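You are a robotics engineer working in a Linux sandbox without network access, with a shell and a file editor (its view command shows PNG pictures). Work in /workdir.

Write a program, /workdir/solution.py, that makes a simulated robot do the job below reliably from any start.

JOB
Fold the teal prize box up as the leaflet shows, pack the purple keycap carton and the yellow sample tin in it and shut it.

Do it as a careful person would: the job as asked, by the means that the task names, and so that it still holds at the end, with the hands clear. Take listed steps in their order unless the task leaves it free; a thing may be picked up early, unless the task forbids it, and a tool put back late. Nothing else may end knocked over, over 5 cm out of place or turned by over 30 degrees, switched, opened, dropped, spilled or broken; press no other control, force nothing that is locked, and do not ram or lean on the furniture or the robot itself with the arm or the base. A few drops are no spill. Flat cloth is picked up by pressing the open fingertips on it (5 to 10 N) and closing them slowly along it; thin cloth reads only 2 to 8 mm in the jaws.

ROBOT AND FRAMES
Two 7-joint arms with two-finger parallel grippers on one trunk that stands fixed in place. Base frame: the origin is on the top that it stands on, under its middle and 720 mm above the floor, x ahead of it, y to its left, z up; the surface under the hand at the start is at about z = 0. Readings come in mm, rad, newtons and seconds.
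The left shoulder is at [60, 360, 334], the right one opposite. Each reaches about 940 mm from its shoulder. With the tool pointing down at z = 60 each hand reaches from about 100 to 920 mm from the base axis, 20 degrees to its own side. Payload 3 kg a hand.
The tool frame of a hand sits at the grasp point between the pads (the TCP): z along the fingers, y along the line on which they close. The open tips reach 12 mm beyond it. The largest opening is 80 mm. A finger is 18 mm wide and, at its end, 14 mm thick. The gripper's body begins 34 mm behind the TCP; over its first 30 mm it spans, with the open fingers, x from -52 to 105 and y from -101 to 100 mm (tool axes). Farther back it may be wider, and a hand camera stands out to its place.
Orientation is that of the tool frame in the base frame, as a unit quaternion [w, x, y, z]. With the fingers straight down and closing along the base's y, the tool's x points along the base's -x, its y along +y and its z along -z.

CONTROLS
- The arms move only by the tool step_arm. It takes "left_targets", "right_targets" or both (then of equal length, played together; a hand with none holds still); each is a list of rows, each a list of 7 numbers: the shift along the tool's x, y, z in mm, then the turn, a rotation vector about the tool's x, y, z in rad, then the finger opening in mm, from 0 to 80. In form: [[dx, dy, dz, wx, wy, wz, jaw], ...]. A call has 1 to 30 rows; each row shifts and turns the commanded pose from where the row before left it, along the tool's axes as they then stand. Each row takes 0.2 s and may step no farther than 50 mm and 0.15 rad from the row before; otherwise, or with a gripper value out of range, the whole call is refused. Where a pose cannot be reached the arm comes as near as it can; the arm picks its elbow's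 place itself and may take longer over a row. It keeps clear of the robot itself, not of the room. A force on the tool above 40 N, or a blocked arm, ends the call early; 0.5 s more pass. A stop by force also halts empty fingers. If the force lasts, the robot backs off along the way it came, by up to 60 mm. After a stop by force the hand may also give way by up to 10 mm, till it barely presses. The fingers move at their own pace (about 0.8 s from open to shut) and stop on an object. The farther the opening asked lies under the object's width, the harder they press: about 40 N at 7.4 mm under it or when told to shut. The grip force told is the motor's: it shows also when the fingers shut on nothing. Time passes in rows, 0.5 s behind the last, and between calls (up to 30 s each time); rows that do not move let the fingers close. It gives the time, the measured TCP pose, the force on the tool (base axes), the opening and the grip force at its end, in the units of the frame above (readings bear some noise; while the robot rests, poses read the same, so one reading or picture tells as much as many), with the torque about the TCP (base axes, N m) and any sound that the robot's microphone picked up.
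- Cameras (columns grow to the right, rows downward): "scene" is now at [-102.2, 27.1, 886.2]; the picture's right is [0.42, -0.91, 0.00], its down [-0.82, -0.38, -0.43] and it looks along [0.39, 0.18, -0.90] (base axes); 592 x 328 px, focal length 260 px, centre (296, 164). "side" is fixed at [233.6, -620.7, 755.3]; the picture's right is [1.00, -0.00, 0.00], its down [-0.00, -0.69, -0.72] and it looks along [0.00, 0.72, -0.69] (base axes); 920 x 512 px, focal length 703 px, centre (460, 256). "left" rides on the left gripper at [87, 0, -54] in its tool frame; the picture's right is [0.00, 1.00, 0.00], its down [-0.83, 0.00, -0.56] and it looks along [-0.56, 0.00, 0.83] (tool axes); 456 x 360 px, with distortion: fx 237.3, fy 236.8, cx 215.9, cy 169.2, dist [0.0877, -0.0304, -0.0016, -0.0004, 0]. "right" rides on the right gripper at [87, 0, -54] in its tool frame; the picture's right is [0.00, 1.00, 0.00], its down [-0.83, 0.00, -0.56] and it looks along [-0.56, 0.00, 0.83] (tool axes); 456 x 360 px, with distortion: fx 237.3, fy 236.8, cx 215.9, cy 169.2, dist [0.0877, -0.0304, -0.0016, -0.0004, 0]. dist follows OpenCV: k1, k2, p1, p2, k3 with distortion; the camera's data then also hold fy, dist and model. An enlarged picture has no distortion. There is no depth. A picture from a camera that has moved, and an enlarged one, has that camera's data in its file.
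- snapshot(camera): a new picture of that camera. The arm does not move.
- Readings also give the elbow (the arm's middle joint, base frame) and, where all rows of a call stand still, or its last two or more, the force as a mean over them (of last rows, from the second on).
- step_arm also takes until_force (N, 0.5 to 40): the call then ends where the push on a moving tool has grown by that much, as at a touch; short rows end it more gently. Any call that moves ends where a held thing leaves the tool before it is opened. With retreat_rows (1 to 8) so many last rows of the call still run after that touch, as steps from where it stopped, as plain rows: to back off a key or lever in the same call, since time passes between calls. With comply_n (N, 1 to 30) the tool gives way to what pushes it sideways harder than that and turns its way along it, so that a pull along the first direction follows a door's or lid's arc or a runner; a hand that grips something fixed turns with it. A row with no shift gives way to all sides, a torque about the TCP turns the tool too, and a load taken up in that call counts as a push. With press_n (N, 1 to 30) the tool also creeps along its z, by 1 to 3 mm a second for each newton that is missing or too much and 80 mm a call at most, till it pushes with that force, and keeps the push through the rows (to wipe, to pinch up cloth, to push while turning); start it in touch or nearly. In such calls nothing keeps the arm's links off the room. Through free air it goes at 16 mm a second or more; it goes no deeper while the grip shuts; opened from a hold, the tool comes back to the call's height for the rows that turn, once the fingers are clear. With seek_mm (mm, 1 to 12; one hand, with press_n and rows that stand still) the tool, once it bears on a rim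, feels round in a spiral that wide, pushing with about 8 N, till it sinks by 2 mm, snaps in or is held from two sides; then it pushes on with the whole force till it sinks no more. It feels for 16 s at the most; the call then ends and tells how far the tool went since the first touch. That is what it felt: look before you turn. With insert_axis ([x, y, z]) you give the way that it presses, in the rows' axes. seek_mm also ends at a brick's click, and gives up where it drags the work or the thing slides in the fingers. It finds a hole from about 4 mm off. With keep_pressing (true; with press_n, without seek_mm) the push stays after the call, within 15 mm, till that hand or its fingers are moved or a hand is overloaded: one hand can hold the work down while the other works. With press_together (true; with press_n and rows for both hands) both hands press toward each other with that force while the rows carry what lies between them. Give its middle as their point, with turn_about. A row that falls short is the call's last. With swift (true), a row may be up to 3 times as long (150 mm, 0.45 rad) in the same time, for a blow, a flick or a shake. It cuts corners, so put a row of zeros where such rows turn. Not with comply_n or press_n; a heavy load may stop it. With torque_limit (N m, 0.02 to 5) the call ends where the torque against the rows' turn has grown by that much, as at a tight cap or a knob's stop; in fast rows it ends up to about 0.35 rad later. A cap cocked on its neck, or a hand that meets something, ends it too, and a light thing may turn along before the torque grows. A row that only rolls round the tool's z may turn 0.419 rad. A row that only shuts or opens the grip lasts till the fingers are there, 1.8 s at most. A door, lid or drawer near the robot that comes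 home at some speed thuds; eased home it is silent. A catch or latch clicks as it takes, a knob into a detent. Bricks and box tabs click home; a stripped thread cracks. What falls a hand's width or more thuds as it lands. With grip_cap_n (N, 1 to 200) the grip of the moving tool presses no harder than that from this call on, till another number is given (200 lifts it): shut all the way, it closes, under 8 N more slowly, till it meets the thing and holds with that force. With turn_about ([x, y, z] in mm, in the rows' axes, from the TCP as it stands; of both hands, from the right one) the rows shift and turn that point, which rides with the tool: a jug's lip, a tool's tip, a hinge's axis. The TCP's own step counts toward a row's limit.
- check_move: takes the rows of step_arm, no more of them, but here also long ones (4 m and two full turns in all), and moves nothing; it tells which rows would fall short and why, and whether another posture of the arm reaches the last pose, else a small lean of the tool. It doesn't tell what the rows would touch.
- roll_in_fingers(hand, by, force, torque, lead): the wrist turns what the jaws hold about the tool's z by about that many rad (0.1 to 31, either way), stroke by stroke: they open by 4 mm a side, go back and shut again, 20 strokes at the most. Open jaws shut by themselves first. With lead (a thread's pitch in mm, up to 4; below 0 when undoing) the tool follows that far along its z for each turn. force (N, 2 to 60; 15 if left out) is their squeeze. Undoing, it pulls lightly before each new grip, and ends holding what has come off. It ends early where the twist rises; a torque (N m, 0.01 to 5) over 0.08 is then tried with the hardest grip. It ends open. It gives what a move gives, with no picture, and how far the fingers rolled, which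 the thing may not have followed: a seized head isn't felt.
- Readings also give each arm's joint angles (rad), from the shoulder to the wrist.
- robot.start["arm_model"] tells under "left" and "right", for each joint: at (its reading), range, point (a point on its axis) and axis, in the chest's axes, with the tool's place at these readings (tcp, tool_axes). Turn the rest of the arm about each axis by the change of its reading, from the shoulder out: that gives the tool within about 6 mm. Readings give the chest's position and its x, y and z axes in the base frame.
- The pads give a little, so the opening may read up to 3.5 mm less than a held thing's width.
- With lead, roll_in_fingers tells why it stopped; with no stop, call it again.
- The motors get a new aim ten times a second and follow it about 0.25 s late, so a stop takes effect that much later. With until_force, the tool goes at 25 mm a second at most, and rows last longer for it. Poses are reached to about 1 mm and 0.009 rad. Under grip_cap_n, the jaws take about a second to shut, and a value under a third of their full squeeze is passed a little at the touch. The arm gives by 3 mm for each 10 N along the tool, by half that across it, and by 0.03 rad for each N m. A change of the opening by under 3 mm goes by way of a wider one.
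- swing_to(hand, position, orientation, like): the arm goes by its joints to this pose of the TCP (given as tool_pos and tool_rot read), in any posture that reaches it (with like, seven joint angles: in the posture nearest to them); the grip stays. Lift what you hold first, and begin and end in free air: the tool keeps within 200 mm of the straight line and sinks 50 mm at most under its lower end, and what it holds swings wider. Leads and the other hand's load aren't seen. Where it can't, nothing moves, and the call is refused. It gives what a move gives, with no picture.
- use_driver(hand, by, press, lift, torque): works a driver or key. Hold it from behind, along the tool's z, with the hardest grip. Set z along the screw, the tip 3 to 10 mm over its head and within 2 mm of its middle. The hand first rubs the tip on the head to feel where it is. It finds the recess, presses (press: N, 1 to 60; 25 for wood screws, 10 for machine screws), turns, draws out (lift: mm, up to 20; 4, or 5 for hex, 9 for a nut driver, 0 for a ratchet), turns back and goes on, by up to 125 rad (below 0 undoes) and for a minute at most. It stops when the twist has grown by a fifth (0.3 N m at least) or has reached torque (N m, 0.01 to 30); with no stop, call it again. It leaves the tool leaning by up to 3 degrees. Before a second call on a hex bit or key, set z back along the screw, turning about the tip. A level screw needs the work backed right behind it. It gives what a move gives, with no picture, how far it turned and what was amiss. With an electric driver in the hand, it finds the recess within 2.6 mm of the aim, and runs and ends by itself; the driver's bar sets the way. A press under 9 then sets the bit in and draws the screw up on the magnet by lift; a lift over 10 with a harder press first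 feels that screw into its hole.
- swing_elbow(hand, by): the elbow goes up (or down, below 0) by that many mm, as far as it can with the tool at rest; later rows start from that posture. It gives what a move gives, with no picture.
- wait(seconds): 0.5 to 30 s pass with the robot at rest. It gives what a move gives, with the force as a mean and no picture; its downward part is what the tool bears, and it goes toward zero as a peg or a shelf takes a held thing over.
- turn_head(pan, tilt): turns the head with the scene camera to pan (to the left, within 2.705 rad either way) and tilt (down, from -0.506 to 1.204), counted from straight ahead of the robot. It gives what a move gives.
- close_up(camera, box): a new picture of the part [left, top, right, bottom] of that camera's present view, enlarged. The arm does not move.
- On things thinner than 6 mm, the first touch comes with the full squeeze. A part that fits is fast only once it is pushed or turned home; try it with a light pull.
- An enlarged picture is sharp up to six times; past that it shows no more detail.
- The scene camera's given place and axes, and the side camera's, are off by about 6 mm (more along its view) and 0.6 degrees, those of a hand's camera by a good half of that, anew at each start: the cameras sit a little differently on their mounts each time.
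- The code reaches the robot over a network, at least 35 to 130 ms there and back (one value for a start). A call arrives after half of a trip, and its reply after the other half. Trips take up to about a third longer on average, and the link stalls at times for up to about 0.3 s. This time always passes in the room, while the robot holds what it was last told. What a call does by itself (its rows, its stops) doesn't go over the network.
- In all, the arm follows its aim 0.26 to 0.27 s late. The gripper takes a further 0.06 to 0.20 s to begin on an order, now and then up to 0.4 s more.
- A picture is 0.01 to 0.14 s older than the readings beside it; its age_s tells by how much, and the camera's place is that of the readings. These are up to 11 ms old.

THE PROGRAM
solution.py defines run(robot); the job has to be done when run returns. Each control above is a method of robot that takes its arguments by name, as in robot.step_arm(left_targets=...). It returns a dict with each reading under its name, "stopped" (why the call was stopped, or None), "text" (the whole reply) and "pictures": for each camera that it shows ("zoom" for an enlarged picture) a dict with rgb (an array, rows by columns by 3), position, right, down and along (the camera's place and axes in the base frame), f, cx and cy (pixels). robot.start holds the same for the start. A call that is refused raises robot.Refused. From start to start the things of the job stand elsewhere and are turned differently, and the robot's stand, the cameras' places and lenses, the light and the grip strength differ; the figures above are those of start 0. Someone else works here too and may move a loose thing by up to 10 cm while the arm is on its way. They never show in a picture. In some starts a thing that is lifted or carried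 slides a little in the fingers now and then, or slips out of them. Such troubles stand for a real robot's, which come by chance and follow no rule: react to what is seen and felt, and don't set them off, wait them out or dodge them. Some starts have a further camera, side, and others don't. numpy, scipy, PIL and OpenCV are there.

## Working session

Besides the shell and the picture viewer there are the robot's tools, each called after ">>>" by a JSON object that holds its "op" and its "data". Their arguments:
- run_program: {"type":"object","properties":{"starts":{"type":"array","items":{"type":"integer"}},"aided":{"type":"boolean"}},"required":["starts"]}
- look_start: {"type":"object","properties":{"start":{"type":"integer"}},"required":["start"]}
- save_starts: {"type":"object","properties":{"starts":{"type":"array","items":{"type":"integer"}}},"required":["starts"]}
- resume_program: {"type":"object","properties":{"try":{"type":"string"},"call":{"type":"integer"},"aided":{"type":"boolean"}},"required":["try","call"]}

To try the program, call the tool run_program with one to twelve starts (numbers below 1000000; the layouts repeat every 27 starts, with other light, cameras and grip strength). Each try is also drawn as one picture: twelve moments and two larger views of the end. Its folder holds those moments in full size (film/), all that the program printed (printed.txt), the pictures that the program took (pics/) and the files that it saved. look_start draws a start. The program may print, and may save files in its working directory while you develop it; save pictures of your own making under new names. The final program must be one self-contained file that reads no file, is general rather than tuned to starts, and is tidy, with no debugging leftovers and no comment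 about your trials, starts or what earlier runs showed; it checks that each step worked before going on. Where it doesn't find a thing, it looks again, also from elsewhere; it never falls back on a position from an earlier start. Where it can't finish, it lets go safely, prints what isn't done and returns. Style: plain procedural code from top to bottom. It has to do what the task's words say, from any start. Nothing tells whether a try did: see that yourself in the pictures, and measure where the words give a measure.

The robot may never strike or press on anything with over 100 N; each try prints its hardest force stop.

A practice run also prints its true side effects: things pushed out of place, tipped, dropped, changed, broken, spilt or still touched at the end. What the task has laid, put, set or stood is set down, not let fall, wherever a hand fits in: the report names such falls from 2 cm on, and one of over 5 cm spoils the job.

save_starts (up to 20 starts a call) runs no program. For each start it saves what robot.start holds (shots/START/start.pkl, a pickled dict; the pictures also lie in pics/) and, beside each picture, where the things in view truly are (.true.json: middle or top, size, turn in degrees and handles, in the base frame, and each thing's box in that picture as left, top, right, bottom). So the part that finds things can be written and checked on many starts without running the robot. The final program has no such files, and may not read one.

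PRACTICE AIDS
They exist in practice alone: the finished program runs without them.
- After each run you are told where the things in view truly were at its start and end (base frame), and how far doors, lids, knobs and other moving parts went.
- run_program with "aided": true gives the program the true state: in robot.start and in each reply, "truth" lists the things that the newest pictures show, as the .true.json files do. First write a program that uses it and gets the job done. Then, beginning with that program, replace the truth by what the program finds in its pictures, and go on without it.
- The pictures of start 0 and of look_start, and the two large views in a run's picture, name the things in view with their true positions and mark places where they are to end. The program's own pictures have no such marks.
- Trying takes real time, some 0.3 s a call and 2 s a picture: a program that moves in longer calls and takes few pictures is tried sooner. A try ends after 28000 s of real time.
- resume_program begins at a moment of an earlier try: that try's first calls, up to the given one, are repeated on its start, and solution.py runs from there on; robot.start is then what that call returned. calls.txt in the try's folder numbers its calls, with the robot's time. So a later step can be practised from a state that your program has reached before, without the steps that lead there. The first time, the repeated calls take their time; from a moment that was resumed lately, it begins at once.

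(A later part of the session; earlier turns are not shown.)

```bash
cd /workdir && cat src/d2_see.py src/b_box.py; cat tmp/lk.py tmp/t30.py; ls runs | tail -8
```

```text
# ---------------------------------------------------------------- pictures

CAMERAS = ('scene', 'left', 'right')
SHOT_AXES = ('right', 'down', 'along')
MOUNT_DOUBT = np.array([[4., 4., 6., 0.007, 0.007, 0.007], [2.3, 2.3, 3.5, 0.004, 0.004, 0.004], [2.3, 2.3, 3.5, 0.004, 0.004, 0.004]])
STAND = np.array([(x, side * 360, z, r) for side in (1, -1) for x, z, r in (
    (-25, 0, 112), (55, 0, 100), (30, 70, 92), (60, 140, 82), (60, 210, 82), (60, 270, 90), (60, 334, 100))] + [
    (min(5, 26 - 0.2 * z), 0, z, 54 if z < 160 else 30 - z / 100) for z in range(0, 740, 20)], float)


def robot_balls(camera):
    """Balls that cover what a camera may see of the robot."""
    balls = [STAND]
    for hand in HANDS:
        p, R, centres, _ = chain(hand, joints(hand))
        balls.append(np.column_stack([centres, RADII + 12])[:FIRST_WRIST if hand == camera else None])
        half = reading(hand, 'opening') / 2
        fingers = np.array([(0, side * y, z, r) for side in (1, -1) for y, z, r in (
            (half + 7, 4, 15), (half + 8, -7, 16), (half + 13, -19, 19), (half + 18, -32, 23), (20, -58, 36), (65, -58, 36))])
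        balls.append(np.column_stack([p + fingers[:, :3] @ R.T, fingers[:, 3]]))
        if hand not in free_hands():
            grip, axes = state['held']['keys'][1]
            balls.append([(*(p + R @ axes.T @ ([0, v, 15] - grip)), 34) for v in (-40, -20, 0, 20, 40)])
    return np.concatenate(balls)


def mounted(view, mounts):
    """The view with its camera's place corrected for the way that the camera sits on its mount."""
    (origin, axes), mount = view['told'], mounts[view['camera']]
    return dict(view, origin=origin + axes @ mount[:3], axes=axes @ Rotation.from_rotvec(mount[3:]).as_matrix())


def view_of(camera, reply):
    """A picture without distortion, with its camera's data and a mask of where nothing is in the way."""
    shot = next(iter(reply['pictures'].values()))
    focal, centre = np.array([shot['f'], shot.get('fy', shot['f'])]), np.array([shot['cx'], shot['cy']])
    image = np.dstack([shot['rgb'], np.ones(shot['rgb'].shape[:2])]).astype('f4')
    if 'dist' in shot:
        image = cv2.undistort(image, np.array([[focal[0], 0, centre[0]], [0, focal[1], centre[1]], [0, 0, 1]]), np.array(shot['dist']))
    view = {'camera': CAMERAS.index(camera), 'told': (np.array(shot['position']), np.array([shot[name] for name in SHOT_AXES]).T),
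            'focal': focal, 'centre': centre - 0.5, 'rgb': image[..., :3],
            'clear': ndimage.binary_erosion(image[..., 3] > 0.99, iterations=2)}
    view = mounted(view, state['mounts'])
    pixels = np.stack(np.meshgrid(np.arange(1.5, image.shape[1], 4), np.arange(1.5, image.shape[0], 4)), -1)
    rays = np.dstack([(pixels - centre) / focal, np.ones(pixels.shape[:2])]) @ view['axes'].T
    view['rays'] = rays / np.linalg.norm(rays, axis=-1, keepdims=True)
    balls = robot_balls(camera) - np.append(view['origin'], 0)
    reach = np.sqrt(np.maximum((balls[:, :3] ** 2).sum(1) - balls[:, 3] ** 2, 1))
    hide(view, (view['rays'] @ (balls[:, :3] / reach[:, None]).T).max(-1) > 1)
    hide_tall_things(view)
    return add_colours(view)


def hide(view, rays):
    view['clear'] &= ~np.kron(rays, np.ones((4, 4), bool))


def hide_tall_things(view):
    levels = np.arange(5, min(view['origin'][2], 275), 15)
    steps = (levels - view['origin'][2])[:, None, None, None] / np.minimum(view['rays'][..., 2:], -0.01)
    under = lookup(ndimage.maximum_filter(state['heights'], 3), view['origin'] + steps * view['rays'])
    hide(view, (under > np.maximum(levels, 35)[:, None, None]).any(0))


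def add_colours(view):
    """Maps that are above zero where the picture shows a colour."""
    rgb = view['rgb'] / state['whites'][view['camera']]
    r, g, b = np.moveaxis(rgb, -1, 0)
    bright = rgb.max(-1) + 12
    view['teal'] = (np.minimum(g, b) - r) / bright - 0.23
    view['pale'] = view['teal'] + 0.14
    view['purple'] = np.minimum(b - g - 0.11 * bright, r - g - 0.025 * bright) / bright
    view['yellow'] = np.minimum(g - b - 0.34 * bright, g - r + 0.23 * bright) / bright
    view['vivid'] = np.minimum(np.ptp(rgb, axis=-1) / bright - 0.36, bright / 100 - 0.4)
    view['plain'] = np.minimum(0.05 - np.ptp(cv2.blur(rgb, (5, 5)), axis=-1) / bright, bright / 100 - 0.7)
    return view


def project(view, points):
    """Pixels of points, and the size of a pixel at each."""
    local = (points - view['origin']) @ view['axes']
    depth = np.maximum(local[..., 2:], 1)
    return view['centre'] + view['focal'] * local[..., :2] / depth, depth[..., 0] / view['focal'][0]


def at_pixels(image, pixels):
    column, row = (np.clip(pixels[..., i] + 0.5, 0, image.shape[1 - i] - 1).astype(int) for i in (0, 1))
    return image[row, column]


def votes(views, colour, points):
    """For each view and point: 1 where it shows the colour, -1 where it shows something else, 0 where it shows nothing."""
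    return np.array([at_pixels(np.where(view[colour] > 0, 1, -1).astype('i1') * view['clear'], project(view, points)[0])
                     for view in views])


def poses_around(pose, reach, step, swing, turn):
    shifts, turns = np.arange(-reach, reach + step / 2, step), np.radians(np.arange(-swing, swing + turn / 2, turn))
    return pose + np.stack(np.meshgrid(shifts, shifts, turns), -1).reshape(-1, 3)


def best_match(views, colour, inside, outside, poses, pass_mark=0.):
    """The pose at which the inside points show a colour and the outside points do not, and its score.

    Each view adds up to 1 to the score, less the pass mark.
    """
    points = np.vstack([inside, outside])
    weights = np.concatenate([np.full(len(part), sign * 0.5 / max(len(part), 1)) for sign, part in ((1, inside), (-1, outside))])
    scores = []
    for part in np.array_split(poses, len(poses) // 2000 + 1):
        seen = votes(views, colour, placed(part, points))
        scores.extend(seen.sum(0) @ weights - pass_mark * np.abs(seen).sum(0) @ np.abs(weights))
    best = poses[np.array(scores) >= max(scores) - 1e-6]
    return best[pose_distance(best, best.mean(0)).argmin()], max(scores)


# ---------------------------------------------------------------- seeing the box

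RIM = np.concatenate([(part['rim'] + np.roll(part['rim'], -1, 0)) / 2 for part in PANELS.values()])
RIM_WAY = np.concatenate([np.roll(part['rim'], -1, 0) - part['rim'] for part in PANELS.values()]) / 14
RIM_PANEL = np.concatenate([[name] * len(part['rim']) for name, part in PANELS.items()])


def folded(points, pose, bends):
    """Points of the flat sheet, one for each point of its rim, put where they are on the folded box."""
    moved = np.empty_like(points)
    for name, (R, t) in panel_frames(bends).items():
        moved[..., RIM_PANEL == name, :] = points[..., RIM_PANEL == name, :] @ R.T + t
    return placed(pose, moved)


def silhouette(view, pose, bends):
    mask = np.zeros(view['clear'].shape, 'u1')
    for name, (R, t) in panel_frames(bends).items():
        rim = PANELS[name]['rim']
        pixels, size = project(view, placed(pose, np.vstack([rim - 1.5 * UP, rim + 1.5 * UP]) @ R.T + t))
        pixels = pixels[size > 0.1]
        if len(pixels):
            cv2.fillConvexPoly(mask, cv2.convexHull(np.round(pixels * 16).astype('i4')), 1, shift=4)
    return mask > 0


def find_edges(view, pose, bends, reach):
    """For the rim points on the box's outline in a view: which they are, the way outward, and where along it the teal ends."""
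    (pixels, ahead, face), (size, _, _) = project(view, folded(np.stack([RIM, RIM + RIM_WAY, RIM + 1.5 * UP]), pose, bends))
    outward = (ahead - pixels) @ [[0, 1], [-1, 0]]
    outward /= np.linalg.norm(outward, axis=1, keepdims=True) + 1e-9
    mask = silhouette(view, pose, bends)
    probe = outward * np.maximum(2.2, 3 / size)[:, None]
    outward *= np.where(at_pixels(mask, pixels + probe), -1, 1)[:, None]
    chosen = np.nonzero(np.all([at_pixels(view['clear'], pixels + outward * (gap / size)[:, None]) for gap in (-4, 0, 4)] + [
        ~at_pixels(mask, pixels + outward * np.maximum(2.2, gap / size)[:, None]) for gap in (3, 6, 9)] + [size > 0.1], 0))[0]
    pixels, outward, size = pixels[chosen], outward[chosen], size[chosen]
    thickness = np.abs(((face[chosen] - pixels) * outward).sum(1))
    gaps = np.linspace(-reach, reach, 61)
    line = pixels[:, None] + outward[:, None] * (thickness[:, None] + gaps / size[:, None])[..., None]
    teal = ndimage.map_coordinates(view['teal'], [line[..., 1], line[..., 0]], order=1)
    ends = (teal[:, :-1] > 0) & (teal[:, 1:] <= 0) & at_pixels(view['clear'], line)[:, 1:]
    gap = np.where(ends, gaps[:-1] + (gaps[1] - gaps[0]) * teal[:, :-1] / np.maximum(teal[:, :-1] - teal[:, 1:], 1e-6), 99)
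    gap = np.take_along_axis(gap, np.abs(gap).argmin(1)[:, None], 1)[:, 0]
    return {'chosen': chosen, 'outward': outward * size[:, None], 'gap': gap, 'noise': 2 + 1.2 * size}


def fit_box(views, pose, bends, doubt, calibrate=False):
    """Fit the box's pose and folding angles, and the cameras' mounts if asked, to the box's outline in these views.

    The result also tells the share of the outline that was found where it should be, and the length of that outline.
    """
    names = [name for name in bends if bends[name]]
    first = np.concatenate([pose, [bends[name] for name in names], state['mounts'].ravel()])
    doubts = np.concatenate([[doubt, doubt, doubt / 150], [3.] * len(names), MOUNT_DOUBT.ravel() if calibrate else []])

    def unpacked(values):
        return {'pose': values[:3], 'bends': {**bends, **dict(zip(names, values[3:]))}, 'mounts': values[-18:].reshape(3, 6)}

    def outline(values, edges):
        fit = unpacked(values)
        points = folded(RIM, fit['pose'], fit['bends'])
        return np.concatenate([(project(mounted(view, fit['mounts']), points[edge['chosen']])[0] * edge['outward']).sum(1)
                               for view, edge in zip(views, edges)])

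    values = first.copy()
    for reach in np.maximum(doubt * np.array([1, 0.8, 0.55, 0.33, 0, 0, 0]), 6):
        fit = unpacked(values)
        edges = [find_edges(mounted(view, fit['mounts']), fit['pose'], fit['bends'], reach) for view in views]
        gap, noise = (np.concatenate([edge[key] for edge in edges]) for key in ('gap', 'noise'))
        weight = (gap < 99) / noise ** 2 / (1 + (4 * gap / reach) ** 2)
        now = outline(values, edges)
        slopes = 100 * np.array([outline(values + step, edges) - now for step in np.eye(len(doubts), len(first)) * doubts[:, None] / 100])
        drift = (values - first)[:len(doubts)] / doubts
        values[:len(doubts)] += doubts * np.linalg.solve(slopes * weight @ slopes.T + np.eye(len(doubts)), slopes @ (weight * gap) - drift)
    state['edges'] = edges  #D
    return dict(unpacked(values), share=(np.abs(gap) < 4).sum() / max(len(gap), 1), length=14 * len(gap))


def search_box(views, bends, poses):
    """The pose among these, or near one of them, that puts most of the box where the views show teal."""
    points = np.concatenate([(0.8 * part['rim'][::3] + 0.2 * part['rim'].mean(0)) @ R.T + t
                             for part, (R, t) in zip(PANELS.values(), panel_frames(bends).values())])
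    pose = best_match(views, 'teal', points, points[:0], poses.reshape(-1, 3))[0]
    return best_match(views, 'teal', points, points[:0], poses_around(pose, 25, 5, 9, 3))[0]


def best_outcome(views, pose, bends, outcomes):
    """The set of folding angles that suits the views best; of equally good ones, the nearest to the first."""
    scores = [-6. * sum(abs(angle - (bends | outcomes[0]).get(name, 0)) for name, angle in outcome.items()) for outcome in outcomes]
    for view in views:
        size = np.minimum((view['origin'][2] - 30) / np.maximum(-view['rays'][..., 2], 0.3) / view['focal'][0], 4)
        worth = np.where(view['teal'] > 0, 1, -1) * view['clear'] * np.kron(size ** 2, np.ones((4, 4)))
        scores = np.add(scores, [worth[silhouette(view, pose, bends | outcome)].sum() for outcome in outcomes])
    return outcomes[np.argmax(scores)]


def balance_whites(views):
    """Take the grey of the table in front of the robot as each camera's white."""
    ground = CELLS[50:85, 65:115].reshape(-1, 3)
    for camera in range(3):
        colours = [at_pixels(view['rgb'], pixels)[at_pixels(view['clear'] & (view['vivid'] < -0.18), pixels)]
                   for view in views if view['camera'] == camera for pixels in project(view, ground)[:1]]
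        white = np.median(np.concatenate([np.ones((1, 3)), *colours]), 0)
        state['whites'][camera] = white / white.mean()
    for view in views:
        add_colours(view)


# ---------------------------------------------------------------- the box
# Box axes: u across, v toward the lid, from the middle of the floor. A pose is x, y and the direction of u.

def whole(half):
    return half + [(-u, v) for u, v in half[::-1]]


def panel(parent, outward, crease, outline):
    outline = np.array([(u, v, 0.) for u, v in outline])
    outward = np.array([*outward, 0.])
    rim = [np.linspace(a, b, int(np.linalg.norm(b - a) / 14) + 2)[:-1] for a, b in zip(outline, np.roll(outline, -1, 0))]
    along = np.cross(outward, UP)
    middle = ((outline @ along).max() + (outline @ along).min()) / 2
    return {'parent': parent, 'out': outward, 'axis': along, 'hinge': outward * crease + along * middle + 1.5 * UP,
            'reach': (outline @ outward).max() - crease, 'outline': outline + 1.5 * UP,
            'rim': np.concatenate(rim) + 1.5 * UP}


PANELS = {
    'floor': panel(None, (0, 1), 0, whole([(89.5, -76.5), (89.5, 76.5)])),
    'front wall': panel('floor', (0, -1), 76.5, whole([(89, -129.5), (89, -76.5)])),
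    'wall top': panel('front wall', (0, -1), 129.5, whole([(86, -136.3), (86, -129.5)])),
    'inner wall': panel('wall top', (0, -1), 136.3, whole([(83, -185), (86, -136.3)])),
    'back wall': panel('floor', (0, 1), 76.5, whole([(89, 76.5), (89, 129.6)])),
    'lid': panel('back wall', (0, 1), 129.6, whole([(85, 129.6), (85, 272.7)])),
    'lid flap': panel('lid', (0, 1), 272.7, whole([(80, 272.7), (68, 316)]))}
for sign, word in ((1, 'right'), (-1, 'left')):
    PANELS[word + ' side'] = panel('floor', (sign, 0), 89.5, [
        (sign * u, v) for u, v in ((89.5, -73), (142.5, -73), (142.5, 73), (89.5, 73))])
    PANELS[word + ' lid wing'] = panel('lid', (sign, 0), 85, [
        (sign * u, v) for u, v in ((85, 135), (100, 143), (117, 161), (128.5, 185), (128.5, 247), (85, 264))])
    for end, place in ((-1, ' front ear'), (1, ' back ear')):
        PANELS[word + place] = panel(word + ' side', (0, end), 73, [
            (sign * u, end * v) for u, v in ((92, 73), (139.5, 73), (139.5, 112), (130, 131.5), (92, 131.5))])
LOCKED = ['front wall', 'wall top', 'inner wall', 'left side', 'right side', 'left front ear', 'right front ear']


def panel_frames(bends):
    """For each panel, the turn and shift that take it from the flat sheet to its place under these folding angles."""
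    frames = {'floor': (np.eye(3), np.zeros(3))}
    for name, part in PANELS.items():
        if part['parent']:
            R, t = frames[part['parent']]
            F = turned(part['axis'], bends.get(name, 0.))
            frames[name] = R @ F, t + R @ (part['hinge'] - F @ part['hinge'])
    return frames


def rim_points(bends, without=()):
    return np.concatenate([PANELS[name]['rim'] @ R.T + t for name, (R, t) in panel_frames(bends).items()
                           if name not in without])


def pose_axes(pose):
    pose = np.asarray(pose)
    return spin(np.broadcast_to(np.eye(3), pose.shape[:-1] + (3, 3)), pose[..., 2], True)


def placed(pose, points):
    """Points in box axes, put into the base frame for one pose or for many."""
    pose = np.asarray(pose)
    moved = np.reshape(points, (-1, 3)) @ pose_axes(pose).swapaxes(-1, -2) + (pose * [1, 1, 0])[..., None, :]
    return moved.reshape(pose.shape[:-1] + np.shape(points))


def on_box(p, R):
    """A tool pose in box axes, put into the base frame."""
    return placed(state['pose'], p), pose_axes(state['pose']) @ R
import sys,pickle,os
exec(open('/workdir/tmp/draw.py').read())
def getlook(run,n):
    d=pickle.load(open(f'/workdir/runs/{run}/look{n:03d}.pkl','rb'))
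    state.update({k:d[k] for k in ('pose','bends','mounts','whites')},heights=d['heights'].astype(float),held=None)
    views=[]
    for cam,reply,rd in d['raw']:
        state['reply']=rd; views.append(G['_view_of'](cam,reply))
    G['TRUE'].clear(); G['TRUE'].update(d['true']); return d,views
def show(views,fits,path='/workdir/tmp/m.png'):
    ims=[]
    for v in views:
        im=v['rgb'].clip(0,255).astype('u1')[...,::-1].copy(); im[~v['clear']]//=2
        for (pose,b),c in zip(fits,((0,0,255),(0,255,255),(255,0,255))):
            for name,(R,t) in panel_frames(b).items():
                cv2.polylines(im,[project(v,placed(pose,PANELS[name]['outline']@R.T+t))[0].round().astype('i4')],True,c,1)
        ims.append(cv2.resize(im,None,fx=360/im.shape[0],fy=360/im.shape[0],interpolation=cv2.INTER_AREA))
    cv2.imwrite(path,np.hstack(ims))
if __name__=='__main__':
    d,views=getlook(sys.argv[1],int(sys.argv[2]))
    tb={n:a for n,a in true_bends().items() if n in PANELS}
    print({short(n):a for n,a in tb.items()},'\n',{short(n):round(float(a)) for n,a in d['bends'].items()},d['outcome'])
    show(views,[(d['pose'],d['bends']|(d['outcome'] or {})),(true_pose(),tb)])
exec(open('/workdir/tmp/lk.py').read().split("if __name__")[0])
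G['log']=lambda *a: print(*a); G['dump']=lambda *a,**k:0; state['npic']=0
def angles_(name,expected): return [{name: angle} for angle in (expected, *np.arange(0., expected + 5, 4))]
for run,n,out in (('074_start0',93,angles_('lid flap',57)),('074_start0',96,angles_('lid flap',57)),('074_start9',10,[{}]),('074_start9',13,[{}]),('074_start9',6,angles_('right side',81))):
    d,views=getlook(run,n); print(run,n,{short(k):a for k,a in true_bends().items()})
    f=fit_any_change(views,out,60,20); print('  =>',f['share'],{short(k):round(a) for k,a in f['bends'].items()})
075_start1
075_start19
075_start20
075_start7
076_start28
076_start34
076_start46
076_start47
```

```bash
cd /workdir && for s in 28 34 46 47; do echo == $s; tail -12 runs/076_start$s/log.txt | cut -c1-260; ls runs/076_start$s | grep look | tail -3; done; cat s.sh d.sh
```

```text
== 28
  t1335 l [ -22.3 -134.6  160.7] e [0.2 0.3 0.4] F [-1.  -0.2 -0.5] j 55.8  
  t1338 r swing dq 0.01 e [0.1 0.7 0.3] 
  t1340 r swing dq 0.02 e [ 0.2  0.5 -0.5] 
  t1342 r swing dq 0.02 e [0.4 0.3 0.4] 
  t1345 r swing dq 0.13 e [-0.2 -0.5  0.1] 
  t1347 r swing dq 0.02 e [-0.4  0.2  0.4] 
  t1349 l swing dq 0.01 e [-0.   0.2 -0.3] 
  t1351 l swing dq 0.06 e [-0.4  0.1  0.3] 
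  t1353 l swing dq 0.03 e [-0.2 -0.4  0.1] 
LOOK 61 park pic 98 share 0.47 len 2590 moved [1.1 0.7 0. ] err [ 0.1 16.3 -0.1] {'BW': (90, 90, 64.5), 'L': (30, 29, 41.8), 'LF': (60, 59, 53.9)}
LOOK 62 park pic 98 share 0.70 len 2450 moved [  1.2 -13.5  -0. ] err [ 0.1  2.2 -0.1] {'BW': (60, 61, 64.5), 'L': (50, 51, 41.8), 'LF': (60, 61, 53.9)}
LOOK 63 park pic 98 share 0.80 len 2492 moved [  1.1 -14.2   0.1] err [0.1 1.5 0. ] {'BW': (63, 68, 64.5)}
look061.pkl
look062.pkl
look063.pkl
== 34
    > lid 60 BW=86 FW=90 IW=93 LBE=89 LFE=90 LLW=95 LS=89 L=63 LF=49 RBE=89 RFE=90 RLW=95 RS=89 WT=86 @[[296, -303, 2], 0, 0] 
PRINT lid: sabotage
  t1568 l [ -1.2  67.2 135.2] e [-0.1 -0.1 -1.3] F [-0.4 -0.4  0.7] j 56.0  
  t1571 r swing dq 0.05 e [ 0.  -0.5 -0.2] 
  t1573 r swing dq 0.03 e [ 0.2 -0.2 -0.3] 
  t1574 l swing dq 0.01 e [ 0.3 -0.3 -0.6] 
  t1577 l swing dq 0.02 e [-0.4  0.6 -0.6] 
  t1580 l swing dq 0.02 e [ 0.7 -1.1 -0.5] 
  t1582 l swing dq 0.04 e [ 1.5 -0.1  0. ] 
LOOK 62 park pic 114 share 0.38 len 2408 moved [-0.7 -4.5  5.4] err [-11.3  -0.6  12.5] {'BW': (80, 78, 41.0), 'L': (40, 41, 41.9), 'LF': (60, 61, 52.7)}
LOOK 63 park pic 114 share 0.69 len 2198 moved [ 9.5 -8.8 -7.5] err [-0.6 -3.6 -0.4] {'BW': (40, 41, 41.0), 'L': (70, 69, 41.9), 'LF': (60, 60, 52.7)}
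LOOK 64 park pic 114 share 0.66 len 2296 moved [ 9.5 -8.7 -7.6] err [-0.6 -3.5 -0.5] {'RLW': (98, 98, 95.1)}
look062.pkl
look063.pkl
look064.pkl
== 46
    > lid 60 BW=88 FW=90 IW=92 LBE=89 LFE=90 LLW=98 LS=89 L=62 LF=48 RBE=89 RFE=90 RLW=95 RS=89 WT=87 @[[320, 238, 2], -30, 0] 
PRINT lid: sabotage
  t1269 l [ -0.7  67.2 143.9] e [-1.8 -0.1 -2.3] F [-0.7  0.2 -0.7] j 56.3  
  t1270 r [  -0.8 -135.   157.7] e [-0.6  0.9  0. ] F [ 0.  -0.4  0.4] j 55.6  
  t1272 l swing dq 0.02 e [0.3 0.2 0.3] 
  t1274 l swing dq 0.05 e [-0.   0.2 -0.3] 
  t1276 l swing dq 0.02 e [-0.3 -0.2  0. ] 
  t1280 r swing dq 0.30 e [-0.3 -0.7  0.2] 
  t1283 r swing dq 0.03 e [-0.2  0.4  0.2] 
LOOK 55 park pic 98 share 0.70 len 3360 moved [  1.3 -11.3  -0.6] err [ 2.3  0.1 -0.7] {'BW': (70, 67, 53.9), 'L': (50, 53, 43.0), 'LF': (60, 60, 48.1)}
LOOK 56 park pic 98 share 0.71 len 3360 moved [  1.4 -11.3  -0.6] err [ 2.3  0.1 -0.7] {'BW': (70, 67, 53.9), 'L': (50, 53, 43.0), 'LF': (60, 60, 48.1)}
LOOK 57 park pic 98 share 0.74 len 3332 moved [  1.1 -11.6  -0.7] err [ 2.1 -0.2 -0.8] {'LF': (56, 53, 48.1)}
look055.pkl
look056.pkl
look057.pkl
== 47
  t1510 l [ 0.4 66.7 74.4] e [0.4 0.1 1.7] F [ 1.5 -1.   0.7] j 55.8  
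    > lid 60 BW=86 FW=90 IW=94 LBE=89 LFE=90 LLW=95 LS=90 L=60 LF=52 RBE=89 RFE=90 RLW=94 RS=89 WT=85 @[[318, 237, 2], -30, 0] 
PRINT lid: sabotage
  t1511 l [  0.9  67.9 135.5] e [ 0.4  1.3 -0.5] F [ 0.3  0.3 -0.3] j 55.1  
  t1513 l swing dq 0.02 e [0.3 0.1 0.4] 
  t1516 l swing dq 0.06 e [-0.2  0.4 -0.1] 
  t1518 l swing dq 0.03 e [ 0.1 -0.3  0.4] 
  t1520 r swing dq 0.08 e [-0.  -0.2  0.2] 
  t1524 r swing dq 0.03 e [-0.9 -0.   0.3] 
LOOK 62 park pic 107 share 0.62 len 3500 moved [ -0.5 -11.8   0.3] err [-1.3  1.   0.9] {'BW': (90, 88, 67.9), 'L': (0, 0, 41.3), 'LF': (60, 60, 52.0)}
LOOK 63 park pic 107 share 0.62 len 3542 moved [ -0.5 -11.9   0.3] err [-1.3  1.   0.9] {'BW': (90, 88, 67.9), 'L': (0, 0, 41.3), 'LF': (60, 60, 52.0)}
LOOK 64 park pic 107 share 0.61 len 3458 moved [ -0.3 -11.9   0.1] err [-1.   1.   0.8] {'LF': (7, 6, 52.0)}
look062.pkl
look063.pkl
look064.pkl
#!/bin/sh
# summary of a run folder
grep -E "^(LOOK|PRIZE|PLAN|PLACE|SLIDE|NOROUTE|PRINT|  REFUSED)|FORCE40|passed its limit|out of reach|click" runs/$1/log.txt | sed -E "s/ \{'(holder|worker)'.*//; s/array//g; s/  */ /g; s/np.float64//g" | cut -c1-${2:-200}
#!/bin/sh
# d.sh run t0 t1 : detail between sim times
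awk -v a=$2 -v b=$3 '{ if (match($1,/^t[0-9]+$/)) t=substr($1,2)+0; if (t>=a && t<=b) print }' runs/$1/log.txt | grep -v "swing dq 0.0" | sed -E 's/the force on the tool passed its limit.*/FORCE40/; s/STOP row ([0-9]+) .*(changed by|line|push).*/TOUCH \1/; s/array//g; s/  */ /g; s/\((left|right) hand\): //' | cut -c1-${4:-180}
```

```bash
cd /workdir && sed -n 2385,2440p runs/076_start46/full.txt | cut -c1-330; ./d.sh 076_start46 235 270 220
```

```text
chest position: [-0.1, 0.0, 334.0]
chest axes: [[1.0, 0.0, 0.0002], [0.0, 1.0, 0.0001], [-0.0002, -0.0001, 1.0]]
head pan, tilt: [0.002, 1.201] 

t: 248.9
left_tool_pos: [420.6, 313.1, 46.3]
left_tool_rot: [0.059, 0.959, 0.276, -0.015]
left_contact_force: [-0.4, 0.2, 0.9]
left_mean force: [0.38, 0.11, -0.29]
left_wrist_torque: [0.0, 0.04, 0.0]
left_opening: 5.9
left_grip_force: 0.2
left_joint angles: [-0.044, 0.225, 0.229, 2.786, 0.565, 0.129, -2.965]
left_elbow: [209.7, 350.2, 621.0]
right_tool_pos: [198.9, 186.2, 15.4]
right_tool_rot: [-0.001, 0.708, -0.706, -0.001]
right_contact_force: [-1.0, -1.5, 0.8]
right_mean force: [-0.61, -9.0, 28.49]
right_wrist_torque: [-0.02, -0.07, -0.05]
right_opening: 75.6
right_grip_force: 0.0
right_joint angles: [1.281, 0.618, 0.035, 2.126, -0.051, 0.396, -0.216]
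right_elbow: [128.2, -118.8, 542.9]
chest position: [0.0, 0.0, 334.0]
chest axes: [[1.0, 0.0, 0.0], [0.0, 1.0, 0.0], [0.0, 0.0, 1.0]]
head pan, tilt: [0.002, 1.201]
stops so far: 1, the hardest at 40 N
stopped (right hand): the force on the tool passed its limit at 40 N (the readings are from after the stop); the commanded pose is now the measured one 

t: 251.7
left_tool_pos: [457.5, 294.1, 48.9]
left_tool_rot: [0.041, 0.68, 0.73, -0.045]
left_contact_force: [-0.5, 0.6, -0.3]
left_wrist_torque: [-0.01, 0.01, -0.02]
left_opening: 6.0
left_grip_force: 0.0
left_joint angles: [0.251, 0.269, -0.026, 2.665, 0.611, 0.222, -1.871]
left_elbow: [217.4, 321.7, 618.5]
right_tool_pos: [199.0, 186.3, 15.3]
right_tool_rot: [-0.001, 0.708, -0.706, -0.001]
right_contact_force: [-0.1, 0.2, 0.7]
right_wrist_torque: [0.0, -0.01, 0.02]
right_opening: 75.5
right_grip_force: 0.1
right_joint angles: [1.281, 0.618, 0.035, 2.126, -0.051, 0.394, -0.216]
right_elbow: [128.2, -118.8, 542.9]
left joints allow a turn about the tool's z of: [3.142, -4.363]
chest position: [0.0, 0.0, 334.0]
chest axes: [[1.0, 0.0, 0.0], [0.0, 1.0, 0.0], [0.0, 0.0, 1.0]]
head pan, tilt: [0.002, 1.201]
stops so far: 1, the hardest at 40 N 

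t: 252.9
left_tool_pos: [457.4, 294.1, 48.9]
left_tool_rot: [0.041, 0.68, 0.731, -0.045]
left_contact_force: [-0.5, -0.7, 0.5]
 t236 r [-54.7 184.8 15.5] e [ 0.3 -0.2 0. ] F [0. 0.3 0.6] j 76.0 TOUCH 7
 t238 r [-53.9 184.6 15. ] e [ 1.1 -0.4 0. ] F [-9.9 0.5 26.5] j 76.0 
 t239 l [ 94.3 -114.5 62.8] e [-0.3 -0.5 0.1] F [ 0.5 0.1 -0.1] j 44.2 
 t240 l [ 94.9 -114.7 43.3] e [ 0.3 -0.7 0.6] F [1. 0.5 0.3] j 44.2 
 t241 l [ 94.6 -114.5 43.8] e [-0. -0.5 1.1] F [-0.1 0.4 -0.2] j 44.2 
 t243 l [ 94.7 -114.5 43.9] e [ 0.1 -0.5 1.2] F [ 0.8 -0.6 0.4] j 6.2 
 > forked LBE=-1 LFE=-1 LS=81 RBE=-1 RFE=0 RS=82 @[[382, 242, 2], 90, 0] 
 t248 l [ 72.8 -38.5 46.7] e [-0.2 -0.3 1.4] F [-0.2 -1. -0.5] j 6.3 
 > peak BW=-0 FW=1 LBE=-1 LFE=-1 LLW=1 LS=81 RBE=-1 RFE=140 RS=81 @[[382, 245, 2], 90, 0] 
 t252 l [ 53.6 -74.9 48.9] e [-0.4 0.9 1.2] F [ 0.6 0.5 -0.3] j 6.0 
 t253 l [ 53.6 -74.8 48.9] e [-0.4 1. 1.2] F [-0.7 0.5 0.5] j 21.9 
 > done FW=1 LBE=-1 LFE=-1 LLW=1 LS=81 RBE=-1 RFE=77 RS=80 @[[382, 245, 2], 90, 0] 
 t255 l [ 52.4 -74.9 105.5] e [-1.6 0.9 0.5] F [-0.2 0. 0.2] j 21.9 
 t258 l [ 94.7 -115.1 104.9] e [ 0.1 -1.1 -0.1] F [ 0.6 -0. 0.6] j 21.9 
 t260 r [-52.2 184.9 105.4] e [ 2.8 -0.1 0.4] F [ 0.5 -0.4 0.4] j 75.5 
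 t261 r [-55.2 184. 104.7] e [-0.2 -1. -0.3] F [ 0.6 0.6 -0.1] j 75.5 
 t269 r swing dq 0.11 e [-0.1 0.7 0.2] 
```

```bash
cd /workdir && ./mk.sh && python3 tmp/lk.py 076_start47 62 && cp tmp/m.png tmp/m1.png && python3 tmp/lk.py 076_start34 62 && python3 -c "
import cv2,numpy as np
a=cv2.imread('/workdir/tmp/m1.png');b=cv2.imread('/workdir/tmp/m.png');w=max(a.shape[1],b.shape[1])
cv2.imwrite('/workdir/tmp/m.png',np.vstack([np.pad(x,((0,0),(0,w-x.shape[1]),(0,0))) for x in (a,b)]))"; cat src/d_plan.py | sed -n 1,240p | grep -n "^def \|^[A-Z_]* =" 
```

```text
{'IW': 94.5, 'WT': 84.7, 'FW': 89.5, 'RFE': 89.6, 'LFE': 89.6, 'LS': 89.7, 'LBE': 86.8, 'BW': 67.9, 'RS': 89.3, 'LLW': 95.3, 'RBE': 86.5, 'L': 41.3, 'RLW': 94.0, 'LF': 52.0} 
 {'LS': 90, 'RS': 90, 'LFE': 90, 'LBE': 85, 'RFE': 90, 'RBE': 85, 'FW': 90, 'WT': 90, 'IW': 90, 'BW': 17, 'LLW': 96, 'LF': 56, 'RLW': 96} {'back wall': np.float64(90.0), 'lid': np.float64(0.0), 'lid flap': 60.0}
{'LBE': 85.3, 'LLW': 94.5, 'LS': 89.0, 'LFE': 89.6, 'FW': 89.5, 'WT': 85.8, 'IW': 93.4, 'RFE': 89.6, 'BW': 41.0, 'RS': 89.0, 'RBE': 85.3, 'L': 41.9, 'RLW': 95.1, 'LF': 52.7} 
 {'LS': 90, 'RS': 90, 'RBE': 85, 'LFE': 90, 'LBE': 85, 'RFE': 90, 'FW': 90, 'WT': 90, 'IW': 90, 'BW': 17, 'RLW': 94, 'LLW': 96, 'LF': 57} {'back wall': np.float64(80.0), 'lid': np.float64(40.0), 'lid flap': 60.0}
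5:CELL = 10.
6:CORNER = np.array([-400., -900., 0.])
7:SHAPE = (135, 181, 75)
8:CELLS = CORNER + CELL * np.stack(np.meshgrid(*map(np.arange, SHAPE[:2]), 0, indexing='ij'), -1)[:, :, 0]
9:GRID = [np.arange(40., 561, 20), np.arange(-440., 501, 20), np.radians(np.arange(-180., 180, 10))]
10:POSES = np.stack(np.meshgrid(*GRID, indexing='ij'), -1)
11:HOVER = 105.
12:TWISTS = np.array([0., 0.35, -0.35, 0.7, -0.7, 0.87, -0.87, 1.05, -1.05])
13:ROOMY = 22.
14:HALF_WAY = -50.
15:HOME = np.array([-1.15, -0.3, 0., 2.2, 0., 1.25, -0.5])
18:def lookup(field, points):
23:def least_over_grid(field, points):
35:def map_room(heights, table):
49:def signed_distance(inside):
53:def ball_gap(a, b, ra=WIDE, rb=WIDE):
59:def freedom(hand, q, by_joints=False):
72:def body_gap(p, R, points, jaw=None):
82:def ways(hand, options, poses, keep):
117:def assignments(step, poses):
154:def joints(hand):
158:def find_route(hand, start, goal, other):
213:def travel(goals):
239:def park():
```

View /workdir/tmp/m.png

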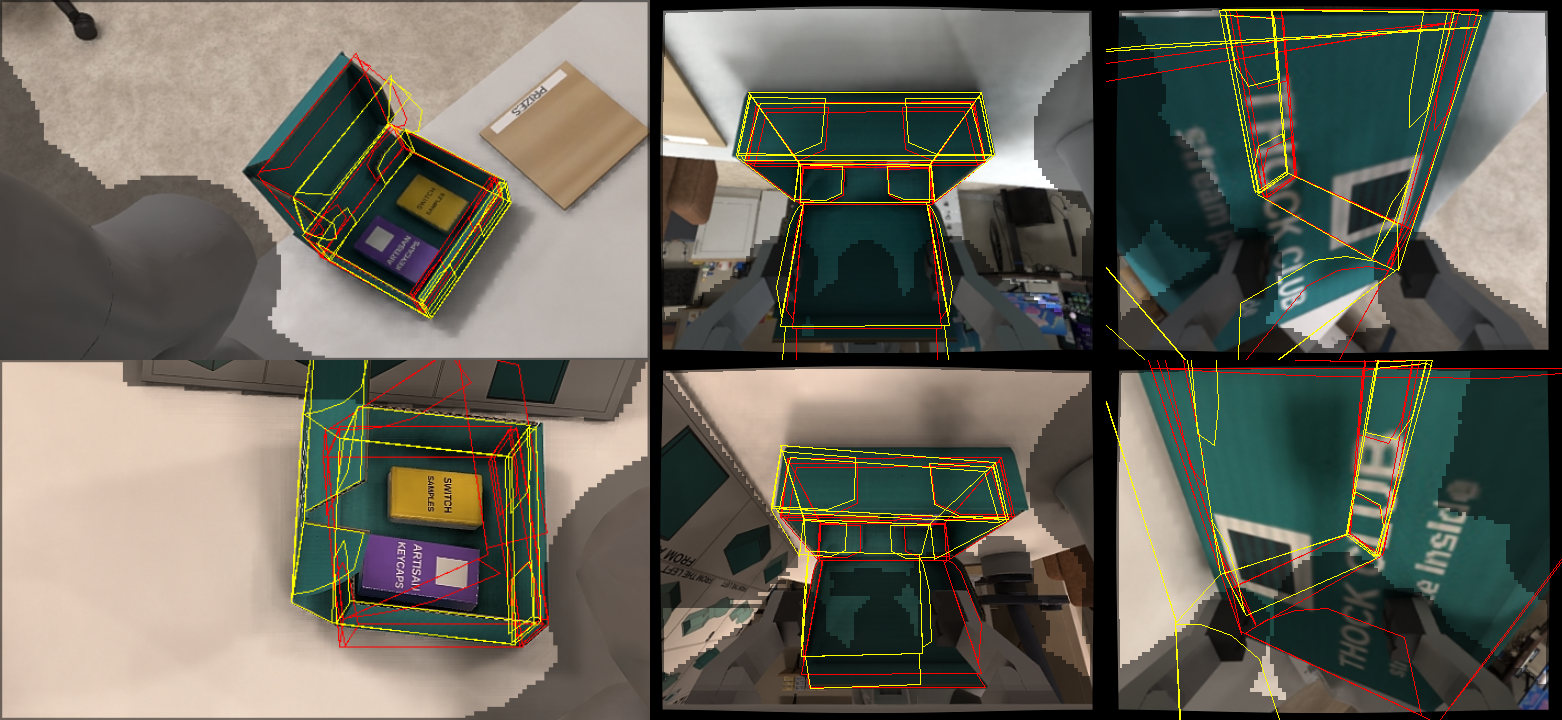

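```bash
cd /workdir && sed -n 15,240p src/d_plan.py
```

```text
HOME = np.array([-1.15, -0.3, 0., 2.2, 0., 1.25, -0.5])


def lookup(field, points):
    index = (points - CORNER)[..., :field.ndim] / CELL
    return ndimage.map_coordinates(field, np.moveaxis(index, -1, 0), order=1, mode='nearest')


def least_over_grid(field, points):
    """For each pose of the grid, the least value of a map under these points of the box."""
    fine = ndimage.zoom(field, [(2 * n - 1) / n for n in field.shape], order=1)
    rows, columns = (np.round((GRID[i] - CORNER[i]) * 2 / CELL).astype(int) for i in (0, 1))
    least = np.empty(POSES.shape[:3])
    for i, yaw in enumerate(GRID[2]):
        shift = np.round(placed([0, 0, yaw], points) * 2 / CELL).astype(int)
        least[..., i] = fine[np.clip(rows[:, None, None] + shift[:, 0], 0, fine.shape[0] - 1),
                             np.clip(columns[:, None] + shift[:, 1], 0, fine.shape[1] - 1)].min(-1)
    return least


def map_room(heights, table):
    """Turn a map of the things' heights and of the table top into distances, with the robot's stand added."""
    z = CELL * np.arange(SHAPE[2])
    x, y = CELLS[..., 0, None], CELLS[..., 1, None]
    pole = np.hypot(x + 0.2 * np.maximum(z - 130, 0), y) < np.where(z <= 130, 44, 28)
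    feet = np.hypot(x - np.clip(x, -20, 60), np.abs(y) - 360)
    shoulders = np.sqrt((x - SHOULDER[0]) ** 2 + (np.abs(y) + SHOULDER[1]) ** 2 + (z - SHOULDER[2]) ** 2) < 100
    solid = ((z < heights[..., None]) & (heights[..., None] > 0)) | pole | shoulders | (feet < np.where(z < 180, 105, 78)) & (z < 280)
    state['space'] = (CELL * ndimage.distance_transform_edt(~solid) - CELL / 2).astype('f4')
    state['stand'] = signed_distance(((np.hypot(x, y) < 50) | (feet < 103))[..., 0])
    state['ground'] = signed_distance(heights > 0)
    state['table'] = -signed_distance(table)


def signed_distance(inside):
    return CELL * np.where(inside, 0.5 - ndimage.distance_transform_edt(inside), ndimage.distance_transform_edt(~inside) - 0.5)


def ball_gap(a, b, ra=WIDE, rb=WIDE):
    """Smallest gap between two sets of balls."""
    square = (a * a).sum(-1)[..., :, None] + (b * b).sum(-1)[..., None, :] - 2 * a @ b.swapaxes(-1, -2)
    return (np.sqrt(np.maximum(square, 0)) - ra[:, None] - rb).min((-1, -2))


def freedom(hand, q, by_joints=False):
    """The room that an arm has toward its joints' ends, singular postures, the things around and itself, and its balls."""
    balls, jacobian = chain(hand, q)[2:]
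    room = slack(q)
    if not by_joints:
        strain = np.trace(np.linalg.inv(jacobian @ jacobian.swapaxes(-1, -2) + 1e-6 * np.eye(6)), axis1=-1, axis2=-2)
        room = np.minimum(room, 350 * (strain ** -0.5 - 0.025))
    around = (lookup(state['space'], balls[..., FIRST_FREE:, :]) - RADII[FIRST_FREE:]).min(-1)
    above = (balls[..., FIRST_FREE:FIRST_WRIST + 6, 2] - RADII[FIRST_FREE:FIRST_WRIST + 6]).min(-1) - 55
    own = ball_gap(balls[..., :FIRST_FREE, :], balls[..., FIRST_WRIST:, :], RADII[:FIRST_FREE], RADII[FIRST_WRIST:]) - 28
    return np.min([room, around, above, own], 0), balls


def body_gap(p, R, points, jaw=None):
    """Gap between the gripper's body and points or the table, in the same axes. With jaw, the fingers count for points that stand up."""
    local = (points - p) @ R
    outside = np.maximum(BODY[:, 0] - local[:, None], local[:, None] - BODY[:, 1]).max(-1).min()
    if jaw is not None:
        beside = np.abs(local[points[:, 2] > 12] - [0, 0, -11]) - [PAD[0] + 3, jaw / 2 + PAD[1] + 3, 23]
        outside = min(outside, beside.max(-1).min(initial=99))
    return min(outside, p[2] + np.minimum(BODY[:, 0] * R[2], BODY[:, 1] * R[2]).sum(-1).min())


def ways(hand, options, poses, keep):
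    """For each box pose, the best few postures in which an arm can go through the key poses of one of the options."""
    if not options:
        return {}
    p = placed(poses, np.array([[key[0] for key in option['keys']] for option in options]))
    R = pose_axes(poses)[:, None, None] @ np.array([[key[1] for key in option['keys']] for option in options])
    hand_balls = p[..., None, :] + (BALLS[6][:, :3] - LINKS[6]) @ R.swapaxes(-1, -2)
    near = (lookup(state['space'], hand_balls) - BALLS[6][:, 3]).min((-1, -2))
    on_table = lookup(state['table'], placed(poses, np.array([option['spot'] for option in options])))
    which, choice = np.nonzero((near > 0) & (on_table > 25))
    q = posture(hand, p[which, choice][:, None], R[which, choice][:, None], TWISTS[:, None])
    fair = (slack(q).min(-1) > 8) & (np.abs(np.diff(q[..., [4, 5, 6]], axis=-2)).max((-1, -2), initial=0) < 1.2)
    pair, twist = np.nonzero(fair & (np.cumsum(fair, 1) <= (9 if len(poses) == 1 else 3)))
    q, which, choice = q[pair, twist], which[pair], choice[pair]
    p, R, room = p[which, choice], R[which, choice], np.full(len(q), 99.)
    for k in range(1, q.shape[1] if len(poses) == 1 and len(q) else 0):
        q[:, k], turn = q[:, k - 1], Rotation.from_matrix(R[:, k] @ R[:, k - 1].swapaxes(1, 2)).as_rotvec()
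        for part in (0.25, 0.5, 0.75, 1):
            goal = p[:, k - 1] + part * (p[:, k] - p[:, k - 1])
            q[:, k] = follow(hand, q[:, k], goal, Rotation.from_rotvec(part * turn).as_matrix() @ R[:, k - 1])
            room = np.minimum(room, freedom(hand, q[:, k])[0])
    at_keys, balls = freedom(hand, q)
    room = np.minimum(room, at_keys.min(-1))
    for refused in state['refused'][hand]:
        room[np.abs(q[:, 0] - refused).max(-1) < 0.15] = 0
    liking = np.array([option.get('cost', 0.) for option in options])[choice] + 3 * np.abs(TWISTS[twist])
    liking += 25 * (np.clip(q[:, 0, 0] - 1.55, 0, None) + np.clip(-0.6 - q[:, 0, 1], 0, None))
    order = np.lexsort((liking - np.minimum(room, ROOMY), which))
    best = {}
    for i in order[room[order] > 0]:
        if len(best.setdefault(which[i], [])) < keep:
            best[which[i]].append(i)
    return {n: {'room': room[i], 'cost': liking[i], 'q': q[i], 'balls': balls[i], 'choice': choice[i]} for n, i in best.items()}


def assignments(step, poses):
    """For each box pose, the best way to share a step between the arms: a score and each role's hand, option and posture.

    A single pose is searched more thoroughly. Where only the working hand has a way, the score is HALF_WAY.
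    """
    results = [(-99., None)] * len(poses)
    holders = step.get('holder', []) + step.get('spare holder', []) * (len(poses) == 1)
    for worker in step.get('hands', HANDS):
        working = ways(worker, step['worker'], poses, 40 if len(poses) == 1 else 8)
        open_poses = sorted(working)
        if not open_poses:
            continue
        if 'holder' not in step:
            for n, work in working.items():
                room = np.minimum(work['room'], ball_gap(work['balls'], chain(OTHER[worker], HOME)[2]).min(-1))
                score = np.where(room > 7, np.minimum(room, ROOMY) - 0.5 * work['cost'], -99)
                w = score.argmax()
                if score[w] > results[n][0]:
                    results[n] = score[w], {'worker': dict(step['worker'][work['choice'][w]], hand=worker, q=work['q'][w])}
            continue
        holding = ways(OTHER[worker], holders, poses[open_poses], 400 if len(poses) == 1 else 16)
        for i, held in holding.items():
            n = open_poses[i]
            work = working[n]
            a = held['balls']
            gaps = np.transpose([np.minimum(ball_gap(a[:, -1:], b).min(-1), ball_gap(a[:, 0], b[0])) for b in work['balls']])
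            room = np.minimum(np.minimum(held['room'][:, None], work['room']), gaps)
            score = np.where(room > 7, np.minimum(room, ROOMY) - 0.5 * (held['cost'][:, None] + work['cost']),
                             HALF_WAY + np.clip(room, -99, 0) / 5)
            h, w = np.unravel_index(score.argmax(), score.shape)
            if score[h, w] > results[n][0]:
                results[n] = score[h, w], None if room[h, w] <= 7 else {
                    'holder': dict(holders[held['choice'][h]], hand=OTHER[worker], q=held['q'][h]),
                    'worker': dict(step['worker'][work['choice'][w]], hand=worker, q=work['q'][w])}
    return results


def joints(hand):
    return reading(hand, 'joint angles')


def find_route(hand, start, goal, other):
    """Postures that take an arm from start to goal, clear of the things, the box and the other arm's posture; or None.

    Routes grow from both ends toward random postures until two of them meet.
    """
    case = hand, start, goal, other  #D
    other = chain(OTHER[hand], other)[2]
    if ball_gap(chain(hand, goal)[2], other) < 2:
        return None
    box = rim_points(state['bends'])
    box = np.vstack([placed(state['pose'], box[box[:, 2] > 70][::2]), -999 * UP])
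    random, ends = state['random'], np.array([start, goal])

    def room_of(q):
        room, balls = freedom(hand, q, by_joints=True)
        return np.min([room, ball_gap(balls, other), (balls[..., 2] - RADII).min(-1) - 62,
                       ball_gap(balls, box, RADII, np.full(len(box), 8.))], 0)

    def advance(a, b):
        q = np.linspace(a, b, int(np.abs(b - a).max() / 0.09) + 6, axis=1)
        wanted = np.minimum((room_of(ends) - 3 + 60 * np.abs(q[..., None, :] - ends).max(-1)).min(-1), 25) - attempt / 3
        count = np.cumprod(room_of(q) > wanted, 1).sum(1)
        return q[np.arange(len(q)), np.maximum(count - 2, 0) + (count == q.shape[1])], count == q.shape[1]

    def apart(a, b):
        return np.linalg.norm((a - b) * [1.5, 1.5, 1, 1, 0.5, 0.5, 0.3], axis=-1)

    trees, targets = ([[start]], [[goal]]), ends.mean(0)[None]
    for attempt in range(36):
        met = np.ones(len(targets), bool)
        for tree in trees:
            tips = np.array([route[-1] for route in tree])
            nearest = apart(targets[:, None], tips).argmin(1)
            reached, arrived = advance(tips[nearest], targets)
            tree += [tree[i] + [q] for i, q in zip(nearest, reached)]
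            met &= arrived
        routes = [np.array(trees[0][i] + trees[1][i][-2::-1]) for i in np.nonzero(met)[0] - len(targets)]
        if routes:
            route = min(routes, key=lambda route: apart(route[1:], route[:-1]).sum())
            kept = [0]
            while kept[-1] < len(route) - 1:
                ahead = route[kept[-1] + 1:]
                kept.append(kept[-1] + 1 + np.nonzero(advance(np.tile(route[kept[-1]], (len(ahead), 1)), ahead)[1])[0].max(initial=0))
            return route[kept]
        p, R = chain(hand, ends)[:2]
        lifted = follow(hand, np.tile(ends, (6, 1, 1)), p + random.uniform([-30, -30, 0], [30, 30, 150], (6, 2, 3)), R)
        mixed = random.dirichlet([1, 1, 0.2 + attempt / 10], 24) @ np.vstack([lifted[0], HOME])
        grown = np.array([tree[i][-1] for tree in trees for i in random.integers(len(tree), size=8)])
        targets = np.vstack([*lifted, *state['passed'][hand][-6:], mixed + random.normal(0, 0.1 * min(attempt, 6), (24, 7)),
                             grown + random.normal(0, 0.15, (16, 7))])
        targets = np.clip(targets, LOW + 0.1, HIGH - 0.1)
    trace_route(case)  #D
    return None


def travel(goals):
    """Take the arms by their joints to these postures, one after the other; if need be, one first makes way for the other."""
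    for attempt in range(4):
        now = {hand: joints(hand) for hand in HANDS}
        moves = [(hand, q) for hand, q in goals.items() if np.abs(q - now[hand]).max() > 0.02][::(-1) ** attempt]
        orders = [moves, moves[::-1]][:len(moves) or 1] + [
            [(hand, HOME), (OTHER[hand], goals.get(OTHER[hand], now[OTHER[hand]])), (hand, goals.get(hand, now[hand]))]
            for hand in HANDS]
        for order in orders:
            postures, routes = dict(now), []
            for hand, q in order:
                route = find_route(hand, postures[hand], q, postures[OTHER[hand]])
                if route is None:
                    break
                postures[hand] = q
                routes.append((hand, route))
            else:
                break
        else:
            break
        if all(swing(hand, q) for hand, route in routes for q0, q1 in zip(route, route[1:]) if np.abs(q1 - q0).max() > 0.02
               for q in np.linspace(q0, q1, int(np.abs(q1 - q0).max() / 1.4) + 2)[1:]):
            return
    raise Trouble('the arms have no free way')


def park():
    travel({hand: HOME for hand in sorted(HANDS, key=lambda hand: np.abs(joints(hand) - HOME)[:2].sum())})
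```

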